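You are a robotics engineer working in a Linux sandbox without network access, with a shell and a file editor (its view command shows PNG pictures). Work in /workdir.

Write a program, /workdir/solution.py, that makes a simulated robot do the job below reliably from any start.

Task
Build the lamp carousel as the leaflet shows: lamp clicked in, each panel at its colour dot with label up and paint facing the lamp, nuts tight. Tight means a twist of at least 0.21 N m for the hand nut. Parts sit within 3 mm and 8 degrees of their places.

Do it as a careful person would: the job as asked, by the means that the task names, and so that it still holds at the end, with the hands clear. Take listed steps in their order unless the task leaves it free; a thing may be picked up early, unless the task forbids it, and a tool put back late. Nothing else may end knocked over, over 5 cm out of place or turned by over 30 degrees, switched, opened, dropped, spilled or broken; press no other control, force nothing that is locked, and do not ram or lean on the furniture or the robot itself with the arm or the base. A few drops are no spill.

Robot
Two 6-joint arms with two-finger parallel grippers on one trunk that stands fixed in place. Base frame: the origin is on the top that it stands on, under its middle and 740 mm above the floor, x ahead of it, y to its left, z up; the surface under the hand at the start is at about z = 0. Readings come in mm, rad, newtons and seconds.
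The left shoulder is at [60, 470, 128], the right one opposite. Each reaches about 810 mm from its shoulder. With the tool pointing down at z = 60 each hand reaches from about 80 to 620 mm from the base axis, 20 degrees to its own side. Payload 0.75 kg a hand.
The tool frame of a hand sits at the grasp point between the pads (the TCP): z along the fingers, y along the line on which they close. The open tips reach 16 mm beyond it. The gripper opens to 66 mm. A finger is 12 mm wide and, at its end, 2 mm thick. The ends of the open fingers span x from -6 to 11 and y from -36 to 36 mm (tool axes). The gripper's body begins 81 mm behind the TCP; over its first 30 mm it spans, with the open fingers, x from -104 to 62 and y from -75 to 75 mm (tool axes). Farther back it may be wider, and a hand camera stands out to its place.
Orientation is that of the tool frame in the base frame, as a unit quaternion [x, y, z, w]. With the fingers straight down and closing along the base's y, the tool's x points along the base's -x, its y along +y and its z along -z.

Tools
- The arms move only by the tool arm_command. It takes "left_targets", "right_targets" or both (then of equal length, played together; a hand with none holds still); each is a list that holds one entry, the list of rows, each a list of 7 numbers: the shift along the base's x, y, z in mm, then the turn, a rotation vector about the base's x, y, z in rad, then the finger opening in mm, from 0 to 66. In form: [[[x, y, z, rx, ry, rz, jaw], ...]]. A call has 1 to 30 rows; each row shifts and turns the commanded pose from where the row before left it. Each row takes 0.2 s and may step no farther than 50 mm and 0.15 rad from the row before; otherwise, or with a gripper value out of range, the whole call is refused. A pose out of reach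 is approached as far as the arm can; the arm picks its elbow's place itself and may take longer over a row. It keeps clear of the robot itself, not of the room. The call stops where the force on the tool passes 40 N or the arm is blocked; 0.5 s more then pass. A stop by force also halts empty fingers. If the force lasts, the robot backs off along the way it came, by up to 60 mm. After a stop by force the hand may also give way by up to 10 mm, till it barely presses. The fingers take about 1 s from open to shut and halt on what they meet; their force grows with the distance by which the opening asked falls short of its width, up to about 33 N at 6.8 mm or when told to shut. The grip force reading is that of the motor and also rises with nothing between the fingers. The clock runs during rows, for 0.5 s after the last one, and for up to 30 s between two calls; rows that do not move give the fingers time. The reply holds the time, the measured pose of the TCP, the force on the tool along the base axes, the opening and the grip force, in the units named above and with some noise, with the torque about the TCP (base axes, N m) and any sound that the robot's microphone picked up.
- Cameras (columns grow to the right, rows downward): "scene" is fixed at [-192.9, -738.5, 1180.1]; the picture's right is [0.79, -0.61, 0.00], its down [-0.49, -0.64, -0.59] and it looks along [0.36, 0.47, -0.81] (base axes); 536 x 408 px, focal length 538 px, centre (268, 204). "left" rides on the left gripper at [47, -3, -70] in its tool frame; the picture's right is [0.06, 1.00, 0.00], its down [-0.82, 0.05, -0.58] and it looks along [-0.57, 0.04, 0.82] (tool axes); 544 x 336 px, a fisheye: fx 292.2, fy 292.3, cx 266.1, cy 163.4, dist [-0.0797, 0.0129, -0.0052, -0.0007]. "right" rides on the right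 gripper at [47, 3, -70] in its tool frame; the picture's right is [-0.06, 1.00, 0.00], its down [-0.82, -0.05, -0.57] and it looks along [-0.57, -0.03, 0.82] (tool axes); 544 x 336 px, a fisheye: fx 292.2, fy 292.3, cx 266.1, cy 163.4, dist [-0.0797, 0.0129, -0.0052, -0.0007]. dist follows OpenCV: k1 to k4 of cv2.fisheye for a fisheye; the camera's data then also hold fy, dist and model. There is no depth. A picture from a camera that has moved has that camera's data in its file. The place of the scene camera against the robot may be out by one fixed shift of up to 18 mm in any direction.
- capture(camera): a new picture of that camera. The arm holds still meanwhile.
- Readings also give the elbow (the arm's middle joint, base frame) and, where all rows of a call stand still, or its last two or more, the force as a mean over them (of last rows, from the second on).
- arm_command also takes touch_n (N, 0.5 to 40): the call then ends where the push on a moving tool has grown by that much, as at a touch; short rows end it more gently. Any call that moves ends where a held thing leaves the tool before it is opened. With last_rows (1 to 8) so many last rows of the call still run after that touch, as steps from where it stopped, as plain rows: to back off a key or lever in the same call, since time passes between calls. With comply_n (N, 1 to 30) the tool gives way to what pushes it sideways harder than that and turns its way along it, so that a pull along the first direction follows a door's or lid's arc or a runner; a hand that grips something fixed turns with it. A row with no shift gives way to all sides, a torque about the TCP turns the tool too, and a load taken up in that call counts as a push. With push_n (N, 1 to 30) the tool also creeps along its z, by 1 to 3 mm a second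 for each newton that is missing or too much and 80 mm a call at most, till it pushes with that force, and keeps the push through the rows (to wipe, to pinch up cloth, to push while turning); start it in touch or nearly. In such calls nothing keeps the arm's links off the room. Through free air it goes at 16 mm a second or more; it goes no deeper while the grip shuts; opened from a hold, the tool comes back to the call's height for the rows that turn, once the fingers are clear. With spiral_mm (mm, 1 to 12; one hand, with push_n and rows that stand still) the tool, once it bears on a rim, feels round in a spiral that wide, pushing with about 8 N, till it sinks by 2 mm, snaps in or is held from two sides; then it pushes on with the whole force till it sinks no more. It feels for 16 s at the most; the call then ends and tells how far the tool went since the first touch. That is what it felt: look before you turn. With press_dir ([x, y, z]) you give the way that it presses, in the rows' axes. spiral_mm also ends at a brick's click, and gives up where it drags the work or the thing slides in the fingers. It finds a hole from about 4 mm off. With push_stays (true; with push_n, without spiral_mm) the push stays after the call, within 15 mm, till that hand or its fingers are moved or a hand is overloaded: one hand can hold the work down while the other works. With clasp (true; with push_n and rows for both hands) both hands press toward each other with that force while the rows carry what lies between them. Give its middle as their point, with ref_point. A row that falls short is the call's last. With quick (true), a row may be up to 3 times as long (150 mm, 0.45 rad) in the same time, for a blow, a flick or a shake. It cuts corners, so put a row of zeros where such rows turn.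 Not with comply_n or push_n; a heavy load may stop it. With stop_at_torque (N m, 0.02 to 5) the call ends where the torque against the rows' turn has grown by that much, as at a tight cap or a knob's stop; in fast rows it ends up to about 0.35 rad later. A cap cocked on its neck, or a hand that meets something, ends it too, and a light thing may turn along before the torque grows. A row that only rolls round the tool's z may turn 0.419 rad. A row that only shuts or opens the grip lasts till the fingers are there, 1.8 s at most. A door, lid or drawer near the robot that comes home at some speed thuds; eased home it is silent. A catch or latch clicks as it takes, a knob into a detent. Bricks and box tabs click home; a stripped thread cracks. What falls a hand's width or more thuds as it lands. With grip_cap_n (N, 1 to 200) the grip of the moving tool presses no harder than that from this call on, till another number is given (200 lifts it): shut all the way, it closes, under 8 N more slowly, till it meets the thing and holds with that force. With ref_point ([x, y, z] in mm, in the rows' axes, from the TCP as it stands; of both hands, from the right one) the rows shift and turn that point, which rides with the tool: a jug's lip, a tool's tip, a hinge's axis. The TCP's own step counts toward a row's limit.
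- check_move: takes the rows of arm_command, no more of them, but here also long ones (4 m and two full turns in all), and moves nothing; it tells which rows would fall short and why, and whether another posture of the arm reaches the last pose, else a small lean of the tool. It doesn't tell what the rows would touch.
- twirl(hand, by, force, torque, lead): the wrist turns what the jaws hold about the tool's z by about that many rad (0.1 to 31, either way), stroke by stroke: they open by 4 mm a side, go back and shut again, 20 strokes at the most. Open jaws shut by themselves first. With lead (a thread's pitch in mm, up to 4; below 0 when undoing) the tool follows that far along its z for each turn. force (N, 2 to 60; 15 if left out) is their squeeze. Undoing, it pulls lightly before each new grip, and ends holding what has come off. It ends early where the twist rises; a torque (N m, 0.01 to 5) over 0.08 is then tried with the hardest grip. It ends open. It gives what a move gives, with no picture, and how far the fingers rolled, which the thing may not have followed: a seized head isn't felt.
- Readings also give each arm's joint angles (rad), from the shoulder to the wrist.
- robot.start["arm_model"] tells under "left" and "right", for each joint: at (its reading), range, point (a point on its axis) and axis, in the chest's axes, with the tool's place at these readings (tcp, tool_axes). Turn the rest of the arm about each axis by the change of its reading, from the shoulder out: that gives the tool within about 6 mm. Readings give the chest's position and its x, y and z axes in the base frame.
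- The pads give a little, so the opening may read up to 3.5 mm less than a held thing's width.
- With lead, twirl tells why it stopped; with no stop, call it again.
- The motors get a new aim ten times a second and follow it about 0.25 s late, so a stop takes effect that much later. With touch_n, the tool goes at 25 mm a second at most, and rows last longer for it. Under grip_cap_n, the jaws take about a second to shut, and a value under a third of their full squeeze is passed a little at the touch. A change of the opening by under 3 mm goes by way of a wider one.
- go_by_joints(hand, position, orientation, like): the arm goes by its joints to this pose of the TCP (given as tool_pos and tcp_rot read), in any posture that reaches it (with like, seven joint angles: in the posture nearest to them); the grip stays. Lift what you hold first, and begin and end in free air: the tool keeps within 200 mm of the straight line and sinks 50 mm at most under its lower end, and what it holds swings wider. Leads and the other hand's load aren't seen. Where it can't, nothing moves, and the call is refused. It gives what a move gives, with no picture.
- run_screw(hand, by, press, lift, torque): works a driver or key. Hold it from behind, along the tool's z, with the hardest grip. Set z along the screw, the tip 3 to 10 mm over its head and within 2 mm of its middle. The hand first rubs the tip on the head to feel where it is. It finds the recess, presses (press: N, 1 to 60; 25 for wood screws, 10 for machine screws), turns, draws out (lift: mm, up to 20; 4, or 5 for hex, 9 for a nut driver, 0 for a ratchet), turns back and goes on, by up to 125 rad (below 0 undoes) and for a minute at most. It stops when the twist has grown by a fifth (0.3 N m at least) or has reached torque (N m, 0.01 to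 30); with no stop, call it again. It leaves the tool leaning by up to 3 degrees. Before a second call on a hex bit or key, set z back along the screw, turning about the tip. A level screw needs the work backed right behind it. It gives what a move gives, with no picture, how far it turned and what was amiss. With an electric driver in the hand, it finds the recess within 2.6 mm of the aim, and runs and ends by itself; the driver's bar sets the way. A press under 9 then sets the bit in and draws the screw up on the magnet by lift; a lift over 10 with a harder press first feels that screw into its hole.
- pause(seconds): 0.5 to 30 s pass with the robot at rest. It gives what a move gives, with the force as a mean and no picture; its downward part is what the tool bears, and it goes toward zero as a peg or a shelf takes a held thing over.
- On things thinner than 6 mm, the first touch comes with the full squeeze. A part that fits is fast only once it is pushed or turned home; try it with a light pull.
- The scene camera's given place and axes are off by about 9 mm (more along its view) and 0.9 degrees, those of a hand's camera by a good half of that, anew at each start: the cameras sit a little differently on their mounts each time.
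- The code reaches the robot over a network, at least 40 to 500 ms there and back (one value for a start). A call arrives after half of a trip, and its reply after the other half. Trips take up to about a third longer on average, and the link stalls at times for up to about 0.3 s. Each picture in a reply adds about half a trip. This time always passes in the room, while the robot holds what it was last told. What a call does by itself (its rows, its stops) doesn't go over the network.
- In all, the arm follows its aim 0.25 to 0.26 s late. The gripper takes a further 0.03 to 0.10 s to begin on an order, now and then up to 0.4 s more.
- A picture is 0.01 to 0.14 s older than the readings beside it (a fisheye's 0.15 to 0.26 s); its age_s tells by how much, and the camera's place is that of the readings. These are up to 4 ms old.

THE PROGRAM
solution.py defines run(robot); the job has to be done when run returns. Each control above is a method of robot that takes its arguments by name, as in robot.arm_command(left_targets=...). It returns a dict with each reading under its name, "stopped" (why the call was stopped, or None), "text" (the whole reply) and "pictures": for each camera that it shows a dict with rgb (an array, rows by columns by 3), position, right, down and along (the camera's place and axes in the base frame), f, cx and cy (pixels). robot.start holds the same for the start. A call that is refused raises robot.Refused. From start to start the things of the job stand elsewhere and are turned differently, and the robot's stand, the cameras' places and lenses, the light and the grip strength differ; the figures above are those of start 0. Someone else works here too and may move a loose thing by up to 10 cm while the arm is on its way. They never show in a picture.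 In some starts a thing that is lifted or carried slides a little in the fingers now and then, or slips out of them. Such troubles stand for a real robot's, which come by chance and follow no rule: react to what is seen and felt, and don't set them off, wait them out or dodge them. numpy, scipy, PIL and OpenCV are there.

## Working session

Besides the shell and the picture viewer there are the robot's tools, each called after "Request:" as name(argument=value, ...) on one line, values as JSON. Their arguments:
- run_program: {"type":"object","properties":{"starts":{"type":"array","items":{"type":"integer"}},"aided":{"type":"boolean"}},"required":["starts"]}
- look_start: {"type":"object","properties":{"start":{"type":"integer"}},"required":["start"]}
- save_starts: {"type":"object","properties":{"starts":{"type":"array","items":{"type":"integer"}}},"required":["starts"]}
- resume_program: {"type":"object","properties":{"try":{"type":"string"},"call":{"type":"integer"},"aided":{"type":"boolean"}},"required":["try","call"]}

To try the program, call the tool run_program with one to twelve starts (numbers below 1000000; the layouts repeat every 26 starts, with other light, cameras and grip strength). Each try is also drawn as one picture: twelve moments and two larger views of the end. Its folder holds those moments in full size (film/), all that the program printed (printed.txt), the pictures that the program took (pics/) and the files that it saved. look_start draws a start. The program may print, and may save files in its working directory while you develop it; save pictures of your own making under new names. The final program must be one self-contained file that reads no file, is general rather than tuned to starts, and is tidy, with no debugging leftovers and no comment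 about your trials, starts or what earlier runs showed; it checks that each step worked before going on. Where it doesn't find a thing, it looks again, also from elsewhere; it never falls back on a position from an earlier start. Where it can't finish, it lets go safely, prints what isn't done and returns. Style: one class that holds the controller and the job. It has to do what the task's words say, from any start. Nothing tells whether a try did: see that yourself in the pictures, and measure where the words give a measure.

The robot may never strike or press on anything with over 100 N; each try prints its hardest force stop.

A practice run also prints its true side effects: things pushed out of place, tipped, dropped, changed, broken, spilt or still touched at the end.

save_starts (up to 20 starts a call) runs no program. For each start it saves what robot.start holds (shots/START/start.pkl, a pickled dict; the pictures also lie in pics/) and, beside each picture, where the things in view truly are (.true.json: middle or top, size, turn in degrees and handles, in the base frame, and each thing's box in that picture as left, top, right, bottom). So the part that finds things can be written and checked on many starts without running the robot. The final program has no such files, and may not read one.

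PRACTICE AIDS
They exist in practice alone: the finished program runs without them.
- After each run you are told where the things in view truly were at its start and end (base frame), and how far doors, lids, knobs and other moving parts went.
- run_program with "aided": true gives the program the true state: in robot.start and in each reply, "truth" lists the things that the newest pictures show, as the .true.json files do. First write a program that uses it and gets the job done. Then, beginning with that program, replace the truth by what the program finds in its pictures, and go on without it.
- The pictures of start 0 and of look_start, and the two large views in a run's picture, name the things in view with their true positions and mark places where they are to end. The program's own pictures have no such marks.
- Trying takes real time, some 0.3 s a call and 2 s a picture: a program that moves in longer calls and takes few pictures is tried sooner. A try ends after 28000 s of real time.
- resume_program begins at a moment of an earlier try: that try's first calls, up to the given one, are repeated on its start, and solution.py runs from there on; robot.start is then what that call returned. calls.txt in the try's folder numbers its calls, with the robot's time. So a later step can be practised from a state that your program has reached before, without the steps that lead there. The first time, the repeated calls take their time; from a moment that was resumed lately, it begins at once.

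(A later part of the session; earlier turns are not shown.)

Request:
run_program(starts=[134,135,136,137,138,139,140,141,142,143,144,145], aided=false)

```text
start 134: the program ran to its end; ended at 1638 s after 971 calls; force stops 0; side effects: none; picture: runs/027_start134/film.png
truly, at the start (base frame, mm): carousel base middle [284.0, -12.0, 77.0], turned -87.0 degrees; red exposure panel middle [300.0, 245.0, 68.0], turned -85.0 degrees; yellow exposure panel middle [219.0, 300.0, 68.0], turned -85.0 degrees; blue exposure panel middle [230.0, 176.0, 68.0], turned -85.0 degrees; orange exposure panel middle [305.0, 183.0, 68.0], turned -85.0 degrees; green exposure panel middle [228.0, 238.0, 68.0], turned -85.0 degrees; purple exposure panel middle [295.0, 306.0, 68.0], turned -85.0 degrees; narrow filter tube middle [503.0, -396.0, 57.0], turned 52.0 degrees; wide filter tube middle [19.0, -104.0, 57.0], turned -175.0 degrees; filter lid middle [264.0, -417.0, 9.0], turned -137.0 degrees; spacer tube middle [343.0, -226.0, 67.0], turned -96.0 degrees; spacer tube middle [338.0, -278.0, 67.0], turned -96.0 degrees; spacer tube middle [333.0, -330.0, 67.0], turned -96.0 degrees; top ring middle [486.0, 298.0, 17.0], turned -85.0 degrees; xenon lamp middle [349.0, -175.0, 69.0], turned -96.0 degrees; hand nut middle [251.0, -166.0, 8.0], turned 15.0 degrees
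truly, at the end (base frame, mm): carousel base middle [285.0, -14.0, 77.0], turned -88.0 degrees; red exposure panel middle [326.0, -80.0, 76.0], turned -148.0 degrees; yellow exposure panel middle [363.0, -12.0, 76.0], turned -88.0 degrees; blue exposure panel middle [321.0, 55.0, 76.0], turned -28.0 degrees; orange exposure panel middle [244.0, 52.0, 76.0], turned 32.0 degrees; green exposure panel middle [207.0, -17.0, 76.0], turned 92.0 degrees; purple exposure panel middle [248.0, -83.0, 76.0], turned 152.0 degrees; wide filter tube middle [285.0, -14.0, 73.0], turned 168.0 degrees; filter lid middle [284.0, -15.0, 132.0], turned -60.0 degrees; spacer tube middle [203.0, 30.0, 77.0], turned -58.0 degrees; spacer tube middle [364.0, 35.0, 77.0], turned -21.0 degrees; spacer tube middle [288.0, -107.0, 77.0], turned -21.0 degrees; top ring middle [285.0, -14.0, 141.0], turned -88.0 degrees; xenon lamp middle [285.0, -14.0, 79.0], turned -73.0 degrees; hand nut middle [288.0, -107.0, 152.0], turned 90.0 degrees; hand nut middle [364.0, 35.0, 152.0], turned 66.0 degrees
The carousel is built.
left to do [] calls 971 cpu 58

start 135: the program ran to its end; ended at 1812 s after 993 calls; force stops 0; side effects: none; picture: runs/027_start135/film.png
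truly, at the start (base frame, mm): carousel base middle [267.0, -5.0, 77.0], turned -90.0 degrees; red exposure panel middle [216.0, 214.0, 68.0], turned -111.0 degrees; yellow exposure panel middle [167.0, 299.0, 68.0], turned -111.0 degrees; blue exposure panel middle [123.0, 184.0, 68.0], turned -111.0 degrees; orange exposure panel middle [194.0, 156.0, 68.0], turned -111.0 degrees; green exposure panel middle [149.0, 240.0, 68.0], turned -111.0 degrees; purple exposure panel middle [238.0, 272.0, 68.0], turned -111.0 degrees; narrow filter tube middle [281.0, -237.0, 57.0], turned -72.0 degrees; wide filter tube middle [38.0, -105.0, 57.0], turned 124.0 degrees; filter lid middle [441.0, -241.0, 9.0], turned 1.0 degrees; spacer tube middle [361.0, -256.0, 67.0], turned -90.0 degrees; spacer tube middle [361.0, -308.0, 67.0], turned -90.0 degrees; spacer tube middle [361.0, -360.0, 67.0], turned -90.0 degrees; top ring middle [436.0, 313.0, 17.0], turned -85.0 degrees; xenon lamp middle [360.0, -204.0, 69.0], turned -90.0 degrees; hand nut middle [120.0, -131.0, 8.0], turned 179.0 degrees
truly, at the end (base frame, mm): carousel base middle [266.0, -7.0, 77.0], turned -90.0 degrees; red exposure panel middle [306.0, -73.0, 76.0], turned -150.0 degrees; yellow exposure panel middle [344.0, -6.0, 76.0], turned -90.0 degrees; blue exposure panel middle [305.0, 61.0, 76.0], turned -29.0 degrees; orange exposure panel middle [227.0, 61.0, 76.0], turned 30.0 degrees; green exposure panel middle [188.0, -6.0, 76.0], turned 91.0 degrees; purple exposure panel middle [227.0, -74.0, 76.0], turned 151.0 degrees; wide filter tube middle [266.0, -6.0, 73.0], turned 94.0 degrees; filter lid middle [266.0, -6.0, 132.0], turned 106.0 degrees; spacer tube middle [267.0, -99.0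, 77.0], turned -128.0 degrees; spacer tube middle [347.0, 41.0, 77.0], turned 1.0 degrees; spacer tube middle [185.0, 40.0, 77.0], turned -32.0 degrees; top ring middle [266.0, -6.0, 141.0], turned 150.0 degrees; xenon lamp middle [266.0, -7.0, 79.0], turned -74.0 degrees; hand nut middle [267.0, -100.0, 152.0], turned 123.0 degrees; hand nut middle [185.0, 39.0, 152.0], turned 0.0 degrees
Trying again: the left arm stopped: stopped in row 8 (left hand): the held thing left the tool; the commanded pose is now the measured one.
The carousel is built.
left to do [] calls 993 cpu 63

start 136: the program ran to its end; ended at 1650 s after 1014 calls; force stops 0; side effects: none; picture: runs/027_start136/film.png
truly, at the start (base frame, mm): carousel base middle [237.0, 39.0, 77.0], turned -2.0 degrees; red exposure panel middle [168.0, 277.0, 68.0], turned -80.0 degrees; blue exposure panel middle [104.0, 203.0, 68.0], turned -80.0 degrees; orange exposure panel middle [179.0, 216.0, 68.0], turned -80.0 degrees; green exposure panel middle [97.0, 265.0, 68.0], turned -80.0 degrees; purple exposure panel middle [157.0, 339.0, 68.0], turned -80.0 degrees; narrow filter tube middle [395.0, -88.0, 57.0], turned 103.0 degrees; wide filter tube middle [225.0, -281.0, 57.0], turned 172.0 degrees; filter lid middle [397.0, -224.0, 9.0], turned 74.0 degrees; spacer tube middle [301.0, -185.0, 67.0], turned -88.0 degrees; spacer tube middle [303.0, -237.0, 67.0], turned -88.0 degrees; spacer tube middle [304.0, -289.0, 67.0], turned -88.0 degrees; top ring middle [415.0, 366.0, 17.0], turned -94.0 degrees; xenon lamp middle [299.0, -134.0, 69.0], turned -88.0 degrees; hand nut middle [159.0, -114.0, 8.0], turned 127.0 degrees; hand nut middle [237.0, -107.0, 8.0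], turned -88.0 degrees
truly, at the end (base frame, mm): carousel base middle [235.0, 43.0, 77.0], turned -1.0 degrees; red exposure panel middle [304.0, 81.0, 76.0], turned -61.0 degrees; yellow exposure panel middle [237.0, 121.0, 76.0], turned -2.0 degrees; blue exposure panel middle [169.0, 84.0, 76.0], turned 59.0 degrees; orange exposure panel middle [167.0, 6.0, 76.0], turned 118.0 degrees; green exposure panel middle [234.0, -34.0, 76.0], turned 178.0 degrees; purple exposure panel middle [302.0, 3.0, 76.0], turned -121.0 degrees; wide filter tube middle [236.0, 44.0, 73.0], turned -143.0 degrees; filter lid middle [236.0, 44.0, 132.0], turned 118.0 degrees; spacer tube middle [329.0, 41.0, 77.0], turned -89.0 degrees; spacer tube middle [187.0, -35.0, 77.0], turned -77.0 degrees; spacer tube middle [191.0, 126.0, 77.0], turned -96.0 degrees; top ring middle [235.0, 44.0, 141.0], turned -121.0 degrees; hand nut middle [328.0, 41.0, 152.0], turned 122.0 degrees; hand nut middle [187.0, -36.0, 152.0], turned 15.0 degrees; hand nut middle [191.0, 125.0, 152.0], turned 164.0 degrees
The carousel is built.
left to do [] calls 1014 cpu 56

start 137: the program ran to its end; ended at 1670 s after 957 calls; force stops 0; side effects: none; picture: runs/027_start137/film.png
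truly, at the start (base frame, mm): carousel base middle [210.0, -27.0, 77.0], turned -92.0 degrees; red exposure panel middle [200.0, 256.0, 68.0], turned -104.0 degrees; yellow exposure panel middle [142.0, 335.0, 68.0], turned -104.0 degrees; blue exposure panel middle [112.0, 215.0, 68.0], turned -104.0 degrees; orange exposure panel middle [185.0, 196.0, 68.0], turned -104.0 degrees; green exposure panel middle [131.0, 274.0, 68.0], turned -104.0 degrees; purple exposure panel middle [216.0, 316.0, 68.0], turned -104.0 degrees; narrow filter tube middle [221.0, -192.0, 57.0], turned 15.0 degrees; wide filter tube middle [413.0, -41.0, 57.0], turned 135.0 degrees; filter lid middle [462.0, -350.0, 9.0], turned 148.0 degrees; spacer tube middle [370.0, -229.0, 67.0], turned -90.0 degrees; spacer tube middle [370.0, -281.0, 67.0], turned -90.0 degrees; spacer tube middle [370.0, -333.0, 67.0], turned -90.0 degrees; top ring middle [404.0, 282.0, 17.0], turned -94.0 degrees; xenon lamp middle [370.0, -177.0, 69.0], turned -90.0 degrees; hand nut middle [293.0, -255.0, 8.0], turned -115.0 degrees
truly, at the end (base frame, mm): carousel base middle [210.0, -26.0, 77.0], turned -91.0 degrees; red exposure panel middle [248.0, -95.0, 76.0], turned -151.0 degrees; yellow exposure panel middle [288.0, -27.0, 76.0], turned -91.0 degrees; blue exposure panel middle [249.0, 41.0, 76.0], turned -30.0 degrees; orange exposure panel middle [171.0, 42.0, 76.0], turned 30.0 degrees; green exposure panel middle [132.0, -24.0, 76.0], turned 89.0 degrees; purple exposure panel middle [169.0, -93.0, 76.0], turned 149.0 degrees; wide filter tube middle [210.0, -27.0, 73.0], turned 162.0 degrees; filter lid middle [210.0, -27.0, 132.0], turned -173.0 degrees; spacer tube middle [130.0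, 22.0, 77.0], turned -60.0 degrees; spacer tube middle [208.0, -119.0, 77.0], turned -112.0 degrees; spacer tube middle [291.0, 19.0, 77.0], turned -8.0 degrees; top ring middle [209.0, -26.0, 141.0], turned -91.0 degrees; xenon lamp middle [210.0, -26.0, 79.0], turned -61.0 degrees; hand nut middle [208.0, -119.0, 152.0], turned -151.0 degrees; hand nut middle [291.0, 19.0, 152.0], turned 50.0 degrees
The carousel is built.
left to do [] calls 957 cpu 56

start 138: the program ran to its end; ended at 1828 s after 942 calls; force stops 0; side effects: none; picture: runs/027_start138/film.png
truly, at the start (base frame, mm): carousel base middle [261.0, -25.0, 77.0], turned 0.0 degrees; red exposure panel middle [267.0, 302.0, 68.0], turned -71.0 degrees; yellow exposure panel middle [175.0, 336.0, 68.0], turned -71.0 degrees; blue exposure panel middle [215.0, 219.0, 68.0], turned -71.0 degrees; orange exposure panel middle [287.0, 243.0, 68.0], turned -71.0 degrees; green exposure panel middle [199.0, 279.0, 68.0], turned -71.0 degrees; purple exposure panel middle [247.0, 361.0, 68.0], turned -71.0 degrees; narrow filter tube middle [452.0, 55.0, 57.0], turned 78.0 degrees; wide filter tube middle [55.0, -111.0, 57.0], turned 53.0 degrees; filter lid middle [442.0, -104.0, 9.0], turned 51.0 degrees; spacer tube middle [365.0, -272.0, 67.0], turned -104.0 degrees; spacer tube middle [353.0, -322.0, 67.0], turned -104.0 degrees; spacer tube middle [340.0, -373.0, 67.0], turned -104.0 degrees; top ring middle [485.0, 308.0, 17.0], turned -83.0 degrees; xenon lamp middle [378.0, -221.0, 69.0], turned -104.0 degrees; hand nut middle [126.0, -199.0, 8.0], turned -13.0 degrees
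truly, at the end (base frame, mm): carousel base middle [261.0, -27.0, 77.0], turned -1.0 degrees; red exposure panel middle [330.0, 11.0, 76.0], turned -61.0 degrees; yellow exposure panel middle [263.0, 51.0, 76.0], turned -1.0 degrees; blue exposure panel middle [195.0, 13.0, 76.0], turned 60.0 degrees; orange exposure panel middle [193.0, -65.0, 76.0], turned 120.0 degrees; green exposure panel middle [261.0, -105.0, 76.0], turned 179.0 degrees; purple exposure panel middle [329.0, -67.0, 76.0], turned -121.0 degrees; wide filter tube middle [261.0, -27.0, 73.0], turned 22.0 degrees; filter lid middle [262.0, -27.0, 132.0], turned 20.0 degrees; spacer tube middle [214.0, -107.0, 77.0], turned -77.0 degrees; spacer tube middle [355.0, -28.0, 77.0], turned -61.0 degrees; spacer tube middle [217.0, 55.0, 77.0], turned -72.0 degrees; top ring middle [261.0, -27.0, 141.0], turned -120.0 degrees; xenon lamp middle [261.0, -27.0, 79.0], turned -91.0 degrees; hand nut middle [216.0, 54.0, 152.0], turned 5.0 degrees; hand nut middle [354.0, -29.0, 152.0], turned 168.0 degrees
The carousel is built.
left to do [] calls 942 cpu 55

start 139: the program ran to its end; ended at 1613 s after 912 calls; force stops 0; side effects: none; picture: runs/027_start139/film.png
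truly, at the start (base frame, mm): carousel base middle [254.0, -12.0, 77.0], turned -88.0 degrees; red exposure panel middle [189.0, 237.0, 68.0], turned -106.0 degrees; yellow exposure panel middle [133.0, 318.0, 68.0], turned -106.0 degrees; blue exposure panel middle [99.0, 198.0, 68.0], turned -106.0 degrees; orange exposure panel middle [172.0, 178.0, 68.0], turned -106.0 degrees; green exposure panel middle [120.0, 257.0, 68.0], turned -106.0 degrees; purple exposure panel middle [206.0, 297.0, 68.0], turned -106.0 degrees; narrow filter tube middle [409.0, 115.0, 57.0], turned 67.0 degrees; wide filter tube middle [375.0, -427.0, 57.0], turned -77.0 degrees; filter lid middle [86.0, -262.0, 9.0], turned 36.0 degrees; spacer tube middle [398.0, -241.0, 67.0], turned -64.0 degrees; spacer tube middle [420.0, -288.0, 67.0], turned -64.0 degrees; spacer tube middle [443.0, -335.0, 67.0], turned -64.0 degrees; top ring middle [448.0, 298.0, 17.0], turned -90.0 degrees; xenon lamp middle [375.0, -194.0, 69.0], turned -64.0 degrees; hand nut middle [233.0, -197.0, 8.0], turned -114.0 degrees
truly, at the end (base frame, mm): carousel base middle [253.0, -13.0, 77.0], turned -87.0 degrees; red exposure panel middle [296.0, -78.0, 76.0], turned -147.0 degrees; yellow exposure panel middle [331.0, -8.0, 76.0], turned -87.0 degrees; blue exposure panel middle [288.0, 57.0, 76.0], turned -26.0 degrees; orange exposure panel middle [210.0, 52.0, 76.0], turned 34.0 degrees; green exposure panel middle [175.0, -16.0, 76.0], turned 93.0 degrees; purple exposure panel middle [218.0, -82.0, 76.0], turned 153.0 degrees; wide filter tube middle [253.0, -13.0, 73.0], turned -18.0 degrees; filter lid middle [253.0, -13.0, 132.0], turned -6.0 degrees; spacer tube middle [258.0, -105.0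, 77.0], turned -111.0 degrees; spacer tube middle [170.0, 30.0, 77.0], turned -13.0 degrees; spacer tube middle [331.0, 39.0, 77.0], turned -22.0 degrees; top ring middle [253.0, -13.0, 141.0], turned -86.0 degrees; xenon lamp middle [253.0, -13.0, 79.0], turned -27.0 degrees; hand nut middle [258.0, -106.0, 152.0], turned -109.0 degrees; hand nut middle [331.0, 38.0, 152.0], turned 48.0 degrees
The carousel is built.
left to do [] calls 912 cpu 52

start 140: the program ran to its end; ended at 1830 s after 1046 calls; force stops 0; side effects: none; picture: runs/027_start140/film.png
truly, at the start (base frame, mm): carousel base middle [285.0, 0.0, 77.0], turned -90.0 degrees; red exposure panel middle [210.0, 282.0, 68.0], turned -68.0 degrees; yellow exposure panel middle [116.0, 311.0, 68.0], turned -68.0 degrees; blue exposure panel middle [163.0, 196.0, 68.0], turned -68.0 degrees; orange exposure panel middle [233.0, 224.0, 68.0], turned -68.0 degrees; green exposure panel middle [143.0, 255.0, 68.0], turned -68.0 degrees; purple exposure panel middle [186.0, 339.0, 68.0], turned -68.0 degrees; narrow filter tube middle [458.0, -107.0, 57.0], turned -32.0 degrees; wide filter tube middle [278.0, -231.0, 57.0], turned 157.0 degrees; filter lid middle [297.0, -370.0, 9.0], turned -53.0 degrees; spacer tube middle [423.0, -257.0, 67.0], turned -111.0 degrees; spacer tube middle [404.0, -306.0, 67.0], turned -111.0 degrees; spacer tube middle [386.0, -354.0, 67.0], turned -111.0 degrees; top ring middle [435.0, 284.0, 17.0], turned -89.0 degrees; xenon lamp middle [441.0, -208.0, 69.0], turned -111.0 degrees; hand nut middle [257.0, -156.0, 8.0], turned -57.0 degrees
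truly, at the end (base frame, mm): carousel base middle [284.0, 0.0, 77.0], turned -91.0 degrees; red exposure panel middle [322.0, -68.0, 76.0], turned -150.0 degrees; yellow exposure panel middle [362.0, -1.0, 76.0], turned -91.0 degrees; blue exposure panel middle [324.0, 67.0, 76.0], turned -30.0 degrees; orange exposure panel middle [246.0, 68.0, 76.0], turned 29.0 degrees; green exposure panel middle [206.0, 1.0, 76.0], turned 89.0 degrees; purple exposure panel middle [244.0, -67.0, 76.0], turned 149.0 degrees; wide filter tube middle [284.0, 1.0, 73.0], turned 171.0 degrees; filter lid middle [284.0, 0.0, 132.0], turned -82.0 degrees; spacer tube middle [204.0, 49.0, 77.0], turned -60.0 degrees; spacer tube middle [365.0, 46.0, 77.0], turned -17.0 degrees; spacer tube middle [283.0, -93.0, 77.0], turned -44.0 degrees; top ring middle [284.0, 0.0, 141.0], turned -91.0 degrees; xenon lamp middle [284.0, 0.0, 79.0], turned -91.0 degrees; hand nut middle [282.0, -93.0, 152.0], turned 32.0 degrees; hand nut middle [365.0, 45.0, 152.0], turned 153.0 degrees
The carousel is built.
left to do [] calls 1046 cpu 59

start 141: the program ran to its end; ended at 2438 s after 1447 calls; force stops 1, the hardest at 42 N; side effects: none; picture: runs/027_start141/film.png
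truly, at the start (base frame, mm): carousel base middle [215.0, 34.0, 77.0], turned -90.0 degrees; red exposure panel middle [226.0, 272.0, 68.0], turned -96.0 degrees; yellow exposure panel middle [157.0, 342.0, 68.0], turned -96.0 degrees; blue exposure panel middle [144.0, 218.0, 68.0], turned -96.0 degrees; orange exposure panel middle [220.0, 210.0, 68.0], turned -96.0 degrees; green exposure panel middle [154.0, 280.0, 68.0], turned -96.0 degrees; purple exposure panel middle [232.0, 334.0, 68.0], turned -96.0 degrees; narrow filter tube middle [410.0, -396.0, 57.0], turned 149.0 degrees; wide filter tube middle [65.0, -229.0, 57.0], turned -25.0 degrees; filter lid middle [301.0, -424.0, 9.0], turned 19.0 degrees; spacer tube middle [285.0, -190.0, 67.0], turned -75.0 degrees; spacer tube middle [299.0, -240.0, 67.0], turned -75.0 degrees; spacer tube middle [312.0, -290.0, 67.0], turned -75.0 degrees; top ring middle [418.0, 351.0, 17.0], turned -91.0 degrees; xenon lamp middle [272.0, -140.0, 69.0], turned -75.0 degrees; hand nut middle [167.0, -172.0, 8.0], turned 178.0 degrees
truly, at the end (base frame, mm): carousel base middle [214.0, 35.0, 77.0], turned -91.0 degrees; red exposure panel middle [253.0, -32.0, 76.0], turned -151.0 degrees; yellow exposure panel middle [292.0, 35.0, 76.0], turned -91.0 degrees; blue exposure panel middle [254.0, 102.0, 76.0], turned -31.0 degrees; orange exposure panel middle [176.0, 103.0, 76.0], turned 29.0 degrees; green exposure panel middle [136.0, 37.0, 76.0], turned 89.0 degrees; purple exposure panel middle [175.0, -32.0, 76.0], turned 149.0 degrees; wide filter tube middle [214.0, 36.0, 73.0], turned -40.0 degrees; filter lid middle [215.0, 35.0, 132.0], turned 109.0 degrees; spacer tube middle [213.0, -57.0, 77.0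], turned -115.0 degrees; spacer tube middle [134.0, 83.0, 77.0], turned -40.0 degrees; spacer tube middle [294.0, 81.0, 77.0], turned -44.0 degrees; top ring middle [213.0, 36.0, 141.0], turned -91.0 degrees; xenon lamp middle [214.0, 35.0, 79.0], turned -15.0 degrees; hand nut middle [213.0, -58.0, 152.0], turned -167.0 degrees; hand nut middle [134.0, 83.0, 152.0], turned 75.0 degrees
Trying again: the lamp has slipped out.
Trying again: the blue panel has slipped out.
Trying again: the yellow panel doesn't go in.
The yellow panel may still lean in its slot.
Trying again: the left arm stopped: stopped in row 3 (left hand): the force on the tool passed its limit at 42 N (the readings are from after the stop); the commanded pose is now the measured one.
Trying again: the nut isn't where it was.
The carousel is built.
left to do [] calls 1447 cpu 128

start 142: the program ran to its end; ended at 1761 s after 930 calls; force stops 0; side effects: none; picture: runs/027_start142/film.png
truly, at the start (base frame, mm): carousel base middle [285.0, 0.0, 77.0], turned -90.0 degrees; red exposure panel middle [266.0, 246.0, 68.0], turned -98.0 degrees; yellow exposure panel middle [200.0, 319.0, 68.0], turned -98.0 degrees; blue exposure panel middle [182.0, 196.0, 68.0], turned -98.0 degrees; orange exposure panel middle [257.0, 185.0, 68.0], turned -98.0 degrees; green exposure panel middle [195.0, 257.0, 68.0], turned -98.0 degrees; purple exposure panel middle [275.0, 307.0, 68.0], turned -98.0 degrees; narrow filter tube middle [194.0, -384.0, 57.0], turned 154.0 degrees; wide filter tube middle [428.0, -340.0, 57.0], turned -15.0 degrees; filter lid middle [447.0, -57.0, 9.0], turned 132.0 degrees; spacer tube middle [335.0, -210.0, 67.0], turned -82.0 degrees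; spacer tube middle [342.0, -261.0, 67.0], turned -82.0 degrees; spacer tube middle [349.0, -313.0, 67.0], turned -82.0 degrees; top ring middle [505.0, 280.0, 17.0], turned -103.0 degrees; xenon lamp middle [328.0, -158.0, 69.0], turned -82.0 degrees; hand nut middle [201.0, -196.0, 8.0], turned -120.0 degrees
truly, at the end (base frame, mm): carousel base middle [283.0, 1.0, 77.0], turned -92.0 degrees; red exposure panel middle [320.0, -67.0, 76.0], turned -151.0 degrees; blue exposure panel middle [323.0, 68.0, 76.0], turned -32.0 degrees; orange exposure panel middle [246.0, 70.0, 76.0], turned 28.0 degrees; green exposure panel middle [204.0, 4.0, 76.0], turned 88.0 degrees; purple exposure panel middle [242.0, -66.0, 76.0], turned 148.0 degrees; wide filter tube middle [283.0, 1.0, 73.0], turned 28.0 degrees; filter lid middle [283.0, 1.0, 132.0], turned 131.0 degrees; spacer tube middle [204.0, 50.0, 77.0], turned -63.0 degrees; spacer tube middle [365.0, 45.0, 77.0], turned -3.0 degrees; spacer tube middle [281.0, -92.0, 77.0], turned -28.0 degrees; top ring middle [282.0, 1.0, 141.0], turned -92.0 degrees; xenon lamp middle [283.0, 1.0, 79.0], turned -77.0 degrees; hand nut middle [364.0, 45.0, 152.0], turned -38.0 degrees; hand nut middle [203.0, 50.0, 152.0], turned 35.0 degrees; hand nut middle [280.0, -92.0, 152.0], turned -29.0 degrees
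The carousel is built.
left to do [] calls 930 cpu 57

start 143: the program ran to its end; ended at 1900 s after 965 calls; force stops 0; side effects: none; picture: runs/027_start143/film.png
truly, at the start (base frame, mm): carousel base middle [284.0, 42.0, 77.0], turned -88.0 degrees; red exposure panel middle [199.0, 315.0, 68.0], turned -65.0 degrees; yellow exposure panel middle [104.0, 339.0, 68.0], turned -65.0 degrees; blue exposure panel middle [157.0, 227.0, 68.0], turned -65.0 degrees; orange exposure panel middle [225.0, 259.0, 68.0], turned -65.0 degrees; green exposure panel middle [134.0, 285.0, 68.0], turned -65.0 degrees; purple exposure panel middle [172.0, 371.0, 68.0], turned -65.0 degrees; narrow filter tube middle [273.0, -315.0, 57.0], turned 42.0 degrees; wide filter tube middle [446.0, -17.0, 57.0], turned -163.0 degrees; filter lid middle [318.0, -388.0, 9.0], turned -50.0 degrees; spacer tube middle [434.0, -170.0, 67.0], turned -104.0 degrees; spacer tube middle [421.0, -220.0, 67.0], turned -104.0 degrees; spacer tube middle [408.0, -271.0, 67.0], turned -104.0 degrees; top ring middle [425.0, 336.0, 17.0], turned -94.0 degrees; xenon lamp middle [447.0, -120.0, 69.0], turned -104.0 degrees; hand nut middle [82.0, -77.0, 8.0], turned 93.0 degrees
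truly, at the end (base frame, mm): carousel base middle [283.0, 39.0, 77.0], turned -92.0 degrees; red exposure panel middle [320.0, -30.0, 76.0], turned -152.0 degrees; yellow exposure panel middle [361.0, 37.0, 76.0], turned -92.0 degrees; blue exposure panel middle [324.0, 105.0, 76.0], turned -32.0 degrees; orange exposure panel middle [247.0, 108.0, 76.0], turned 28.0 degrees; green exposure panel middle [205.0, 41.0, 76.0], turned 88.0 degrees; purple exposure panel middle [242.0, -27.0, 76.0], turned 148.0 degrees; wide filter tube middle [283.0, 39.0, 73.0], turned -179.0 degrees; filter lid middle [284.0, 39.0, 132.0], turned -37.0 degrees; spacer tube middle [366.0, 82.0, 77.0], turned -111.0 degrees; spacer tube middle [280.0, -54.0, 77.0], turned -47.0 degrees; spacer tube middle [204.0, 89.0, 77.0], turned -42.0 degrees; top ring middle [283.0, 39.0, 141.0], turned -92.0 degrees; hand nut middle [365.0, 82.0, 152.0], turned 89.0 degrees; hand nut middle [280.0, -54.0, 152.0], turned -30.0 degrees; hand nut middle [204.0, 88.0, 152.0], turned -74.0 degrees
The carousel is built.
left to do [] calls 965 cpu 53

start 144: the program ran to its end; ended at 1609 s after 890 calls; force stops 0; side effects: none; picture: runs/027_start144/film.png
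truly, at the start (base frame, mm): carousel base middle [287.0, -61.0, 77.0], turned -86.0 degrees; red exposure panel middle [213.0, 221.0, 68.0], turned -60.0 degrees; yellow exposure panel middle [116.0, 237.0, 68.0], turned -60.0 degrees; blue exposure panel middle [178.0, 130.0, 68.0], turned -60.0 degrees; orange exposure panel middle [244.0, 167.0, 68.0], turned -60.0 degrees; green exposure panel middle [150.0, 185.0, 68.0], turned -60.0 degrees; purple exposure panel middle [182.0, 275.0, 68.0], turned -60.0 degrees; narrow filter tube middle [258.0, -503.0, 57.0], turned -62.0 degrees; wide filter tube middle [470.0, -444.0, 57.0], turned -123.0 degrees; filter lid middle [179.0, -299.0, 9.0], turned -10.0 degrees; spacer tube middle [387.0, -271.0, 67.0], turned -86.0 degrees; spacer tube middle [391.0, -323.0, 67.0], turned -86.0 degrees; spacer tube middle [395.0, -375.0, 67.0], turned -86.0 degrees; top ring middle [439.0, 222.0, 17.0], turned -80.0 degrees; xenon lamp middle [384.0, -219.0, 69.0], turned -86.0 degrees; hand nut middle [102.0, -166.0, 8.0], turned -23.0 degrees
truly, at the end (base frame, mm): carousel base middle [288.0, -64.0, 77.0], turned -88.0 degrees; red exposure panel middle [329.0, -130.0, 76.0], turned -148.0 degrees; yellow exposure panel middle [366.0, -61.0, 76.0], turned -88.0 degrees; blue exposure panel middle [325.0, 5.0, 76.0], turned -28.0 degrees; orange exposure panel middle [247.0, 3.0, 76.0], turned 32.0 degrees; green exposure panel middle [210.0, -67.0, 76.0], turned 92.0 degrees; purple exposure panel middle [252.0, -133.0, 76.0], turned 152.0 degrees; wide filter tube middle [288.0, -64.0, 73.0], turned -62.0 degrees; filter lid middle [288.0, -64.0, 132.0], turned 7.0 degrees; spacer tube middle [292.0, -156.0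, 77.0], turned -21.0 degrees; spacer tube middle [367.0, -14.0, 77.0], turned 4.0 degrees; spacer tube middle [206.0, -20.0, 77.0], turned -32.0 degrees; top ring middle [288.0, -64.0, 141.0], turned 152.0 degrees; hand nut middle [367.0, -14.0, 152.0], turned -93.0 degrees; hand nut middle [292.0, -157.0, 152.0], turned -97.0 degrees; hand nut middle [206.0, -20.0, 152.0], turned -30.0 degrees
The carousel is built.
left to do [] calls 890 cpu 49

start 145: the program ran to its end; ended at 1509 s after 896 calls; force stops 0; side effects: none; picture: runs/027_start145/film.png
truly, at the start (base frame, mm): carousel base middle [346.0, -65.0, 77.0], turned 172.0 degrees; red exposure panel middle [295.0, 198.0, 68.0], turned -96.0 degrees; yellow exposure panel middle [226.0, 267.0, 68.0], turned -96.0 degrees; blue exposure panel middle [213.0, 144.0, 68.0], turned -96.0 degrees; orange exposure panel middle [289.0, 136.0, 68.0], turned -96.0 degrees; green exposure panel middle [224.0, 205.0, 68.0], turned -96.0 degrees; purple exposure panel middle [301.0, 259.0, 68.0], turned -96.0 degrees; narrow filter tube middle [221.0, -449.0, 57.0], turned -77.0 degrees; wide filter tube middle [248.0, -379.0, 57.0], turned 96.0 degrees; filter lid middle [444.0, -342.0, 9.0], turned 32.0 degrees; spacer tube middle [335.0, -332.0, 67.0], turned -76.0 degrees; spacer tube middle [347.0, -382.0, 67.0], turned -76.0 degrees; spacer tube middle [359.0, -433.0, 67.0], turned -76.0 degrees; top ring middle [496.0, 228.0, 17.0], turned -95.0 degrees; xenon lamp middle [323.0, -281.0, 69.0], turned -76.0 degrees; hand nut middle [258.0, -234.0, 8.0], turned 83.0 degrees
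truly, at the end (base frame, mm): carousel base middle [357.0, -70.0, 77.0], turned 167.0 degrees; yellow exposure panel middle [338.0, -146.0, 76.0], turned 167.0 degrees; blue exposure panel middle [416.0, -126.0, 76.0], turned -133.0 degrees; orange exposure panel middle [432.0, -48.0, 76.0], turned -74.0 degrees; green exposure panel middle [376.0, 10.0, 76.0], turned -13.0 degrees; purple exposure panel middle [303.0, -19.0, 76.0], turned 47.0 degrees; wide filter tube middle [357.0, -70.0, 73.0], turned 113.0 degrees; filter lid middle [357.0, -70.0, 132.0], turned -42.0 degrees; spacer tube middle [421.0, -2.0, 77.0], turned -3.0 degrees; spacer tube middle [267.0, -48.0, 77.0], turned 0.0 degrees; spacer tube middle [383.0, -159.0, 77.0], turned -90.0 degrees; top ring middle [357.0, -69.0, 141.0], turned 166.0 degrees; hand nut middle [420.0, -2.0, 152.0], turned -114.0 degrees; hand nut middle [142.0, -296.0, 8.0], turned -10.0 degrees; hand nut middle [80.0, -291.0, 8.0], turned 157.0 degrees; lamp stand middle [337.0, -358.0, 20.0], turned -78.0 degrees
Trying again: the nut isn't where it was.
Trying again: the left arm has no free way.
Trying again: the left arm has no free way.
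Trying again: the left arm has no free way.
Trying again: the left arm has no free way.
Trying again: the left arm has no free way.
Trying again: the left arm has no free way.
Trying again: the left arm has no free way.
Trying again: the left arm has no free way.
Stopped: gave up on the nut. Not done: nut, nut, nut.
left to do ['nut', 'nut', 'nut'] calls 896 cpu 59
```

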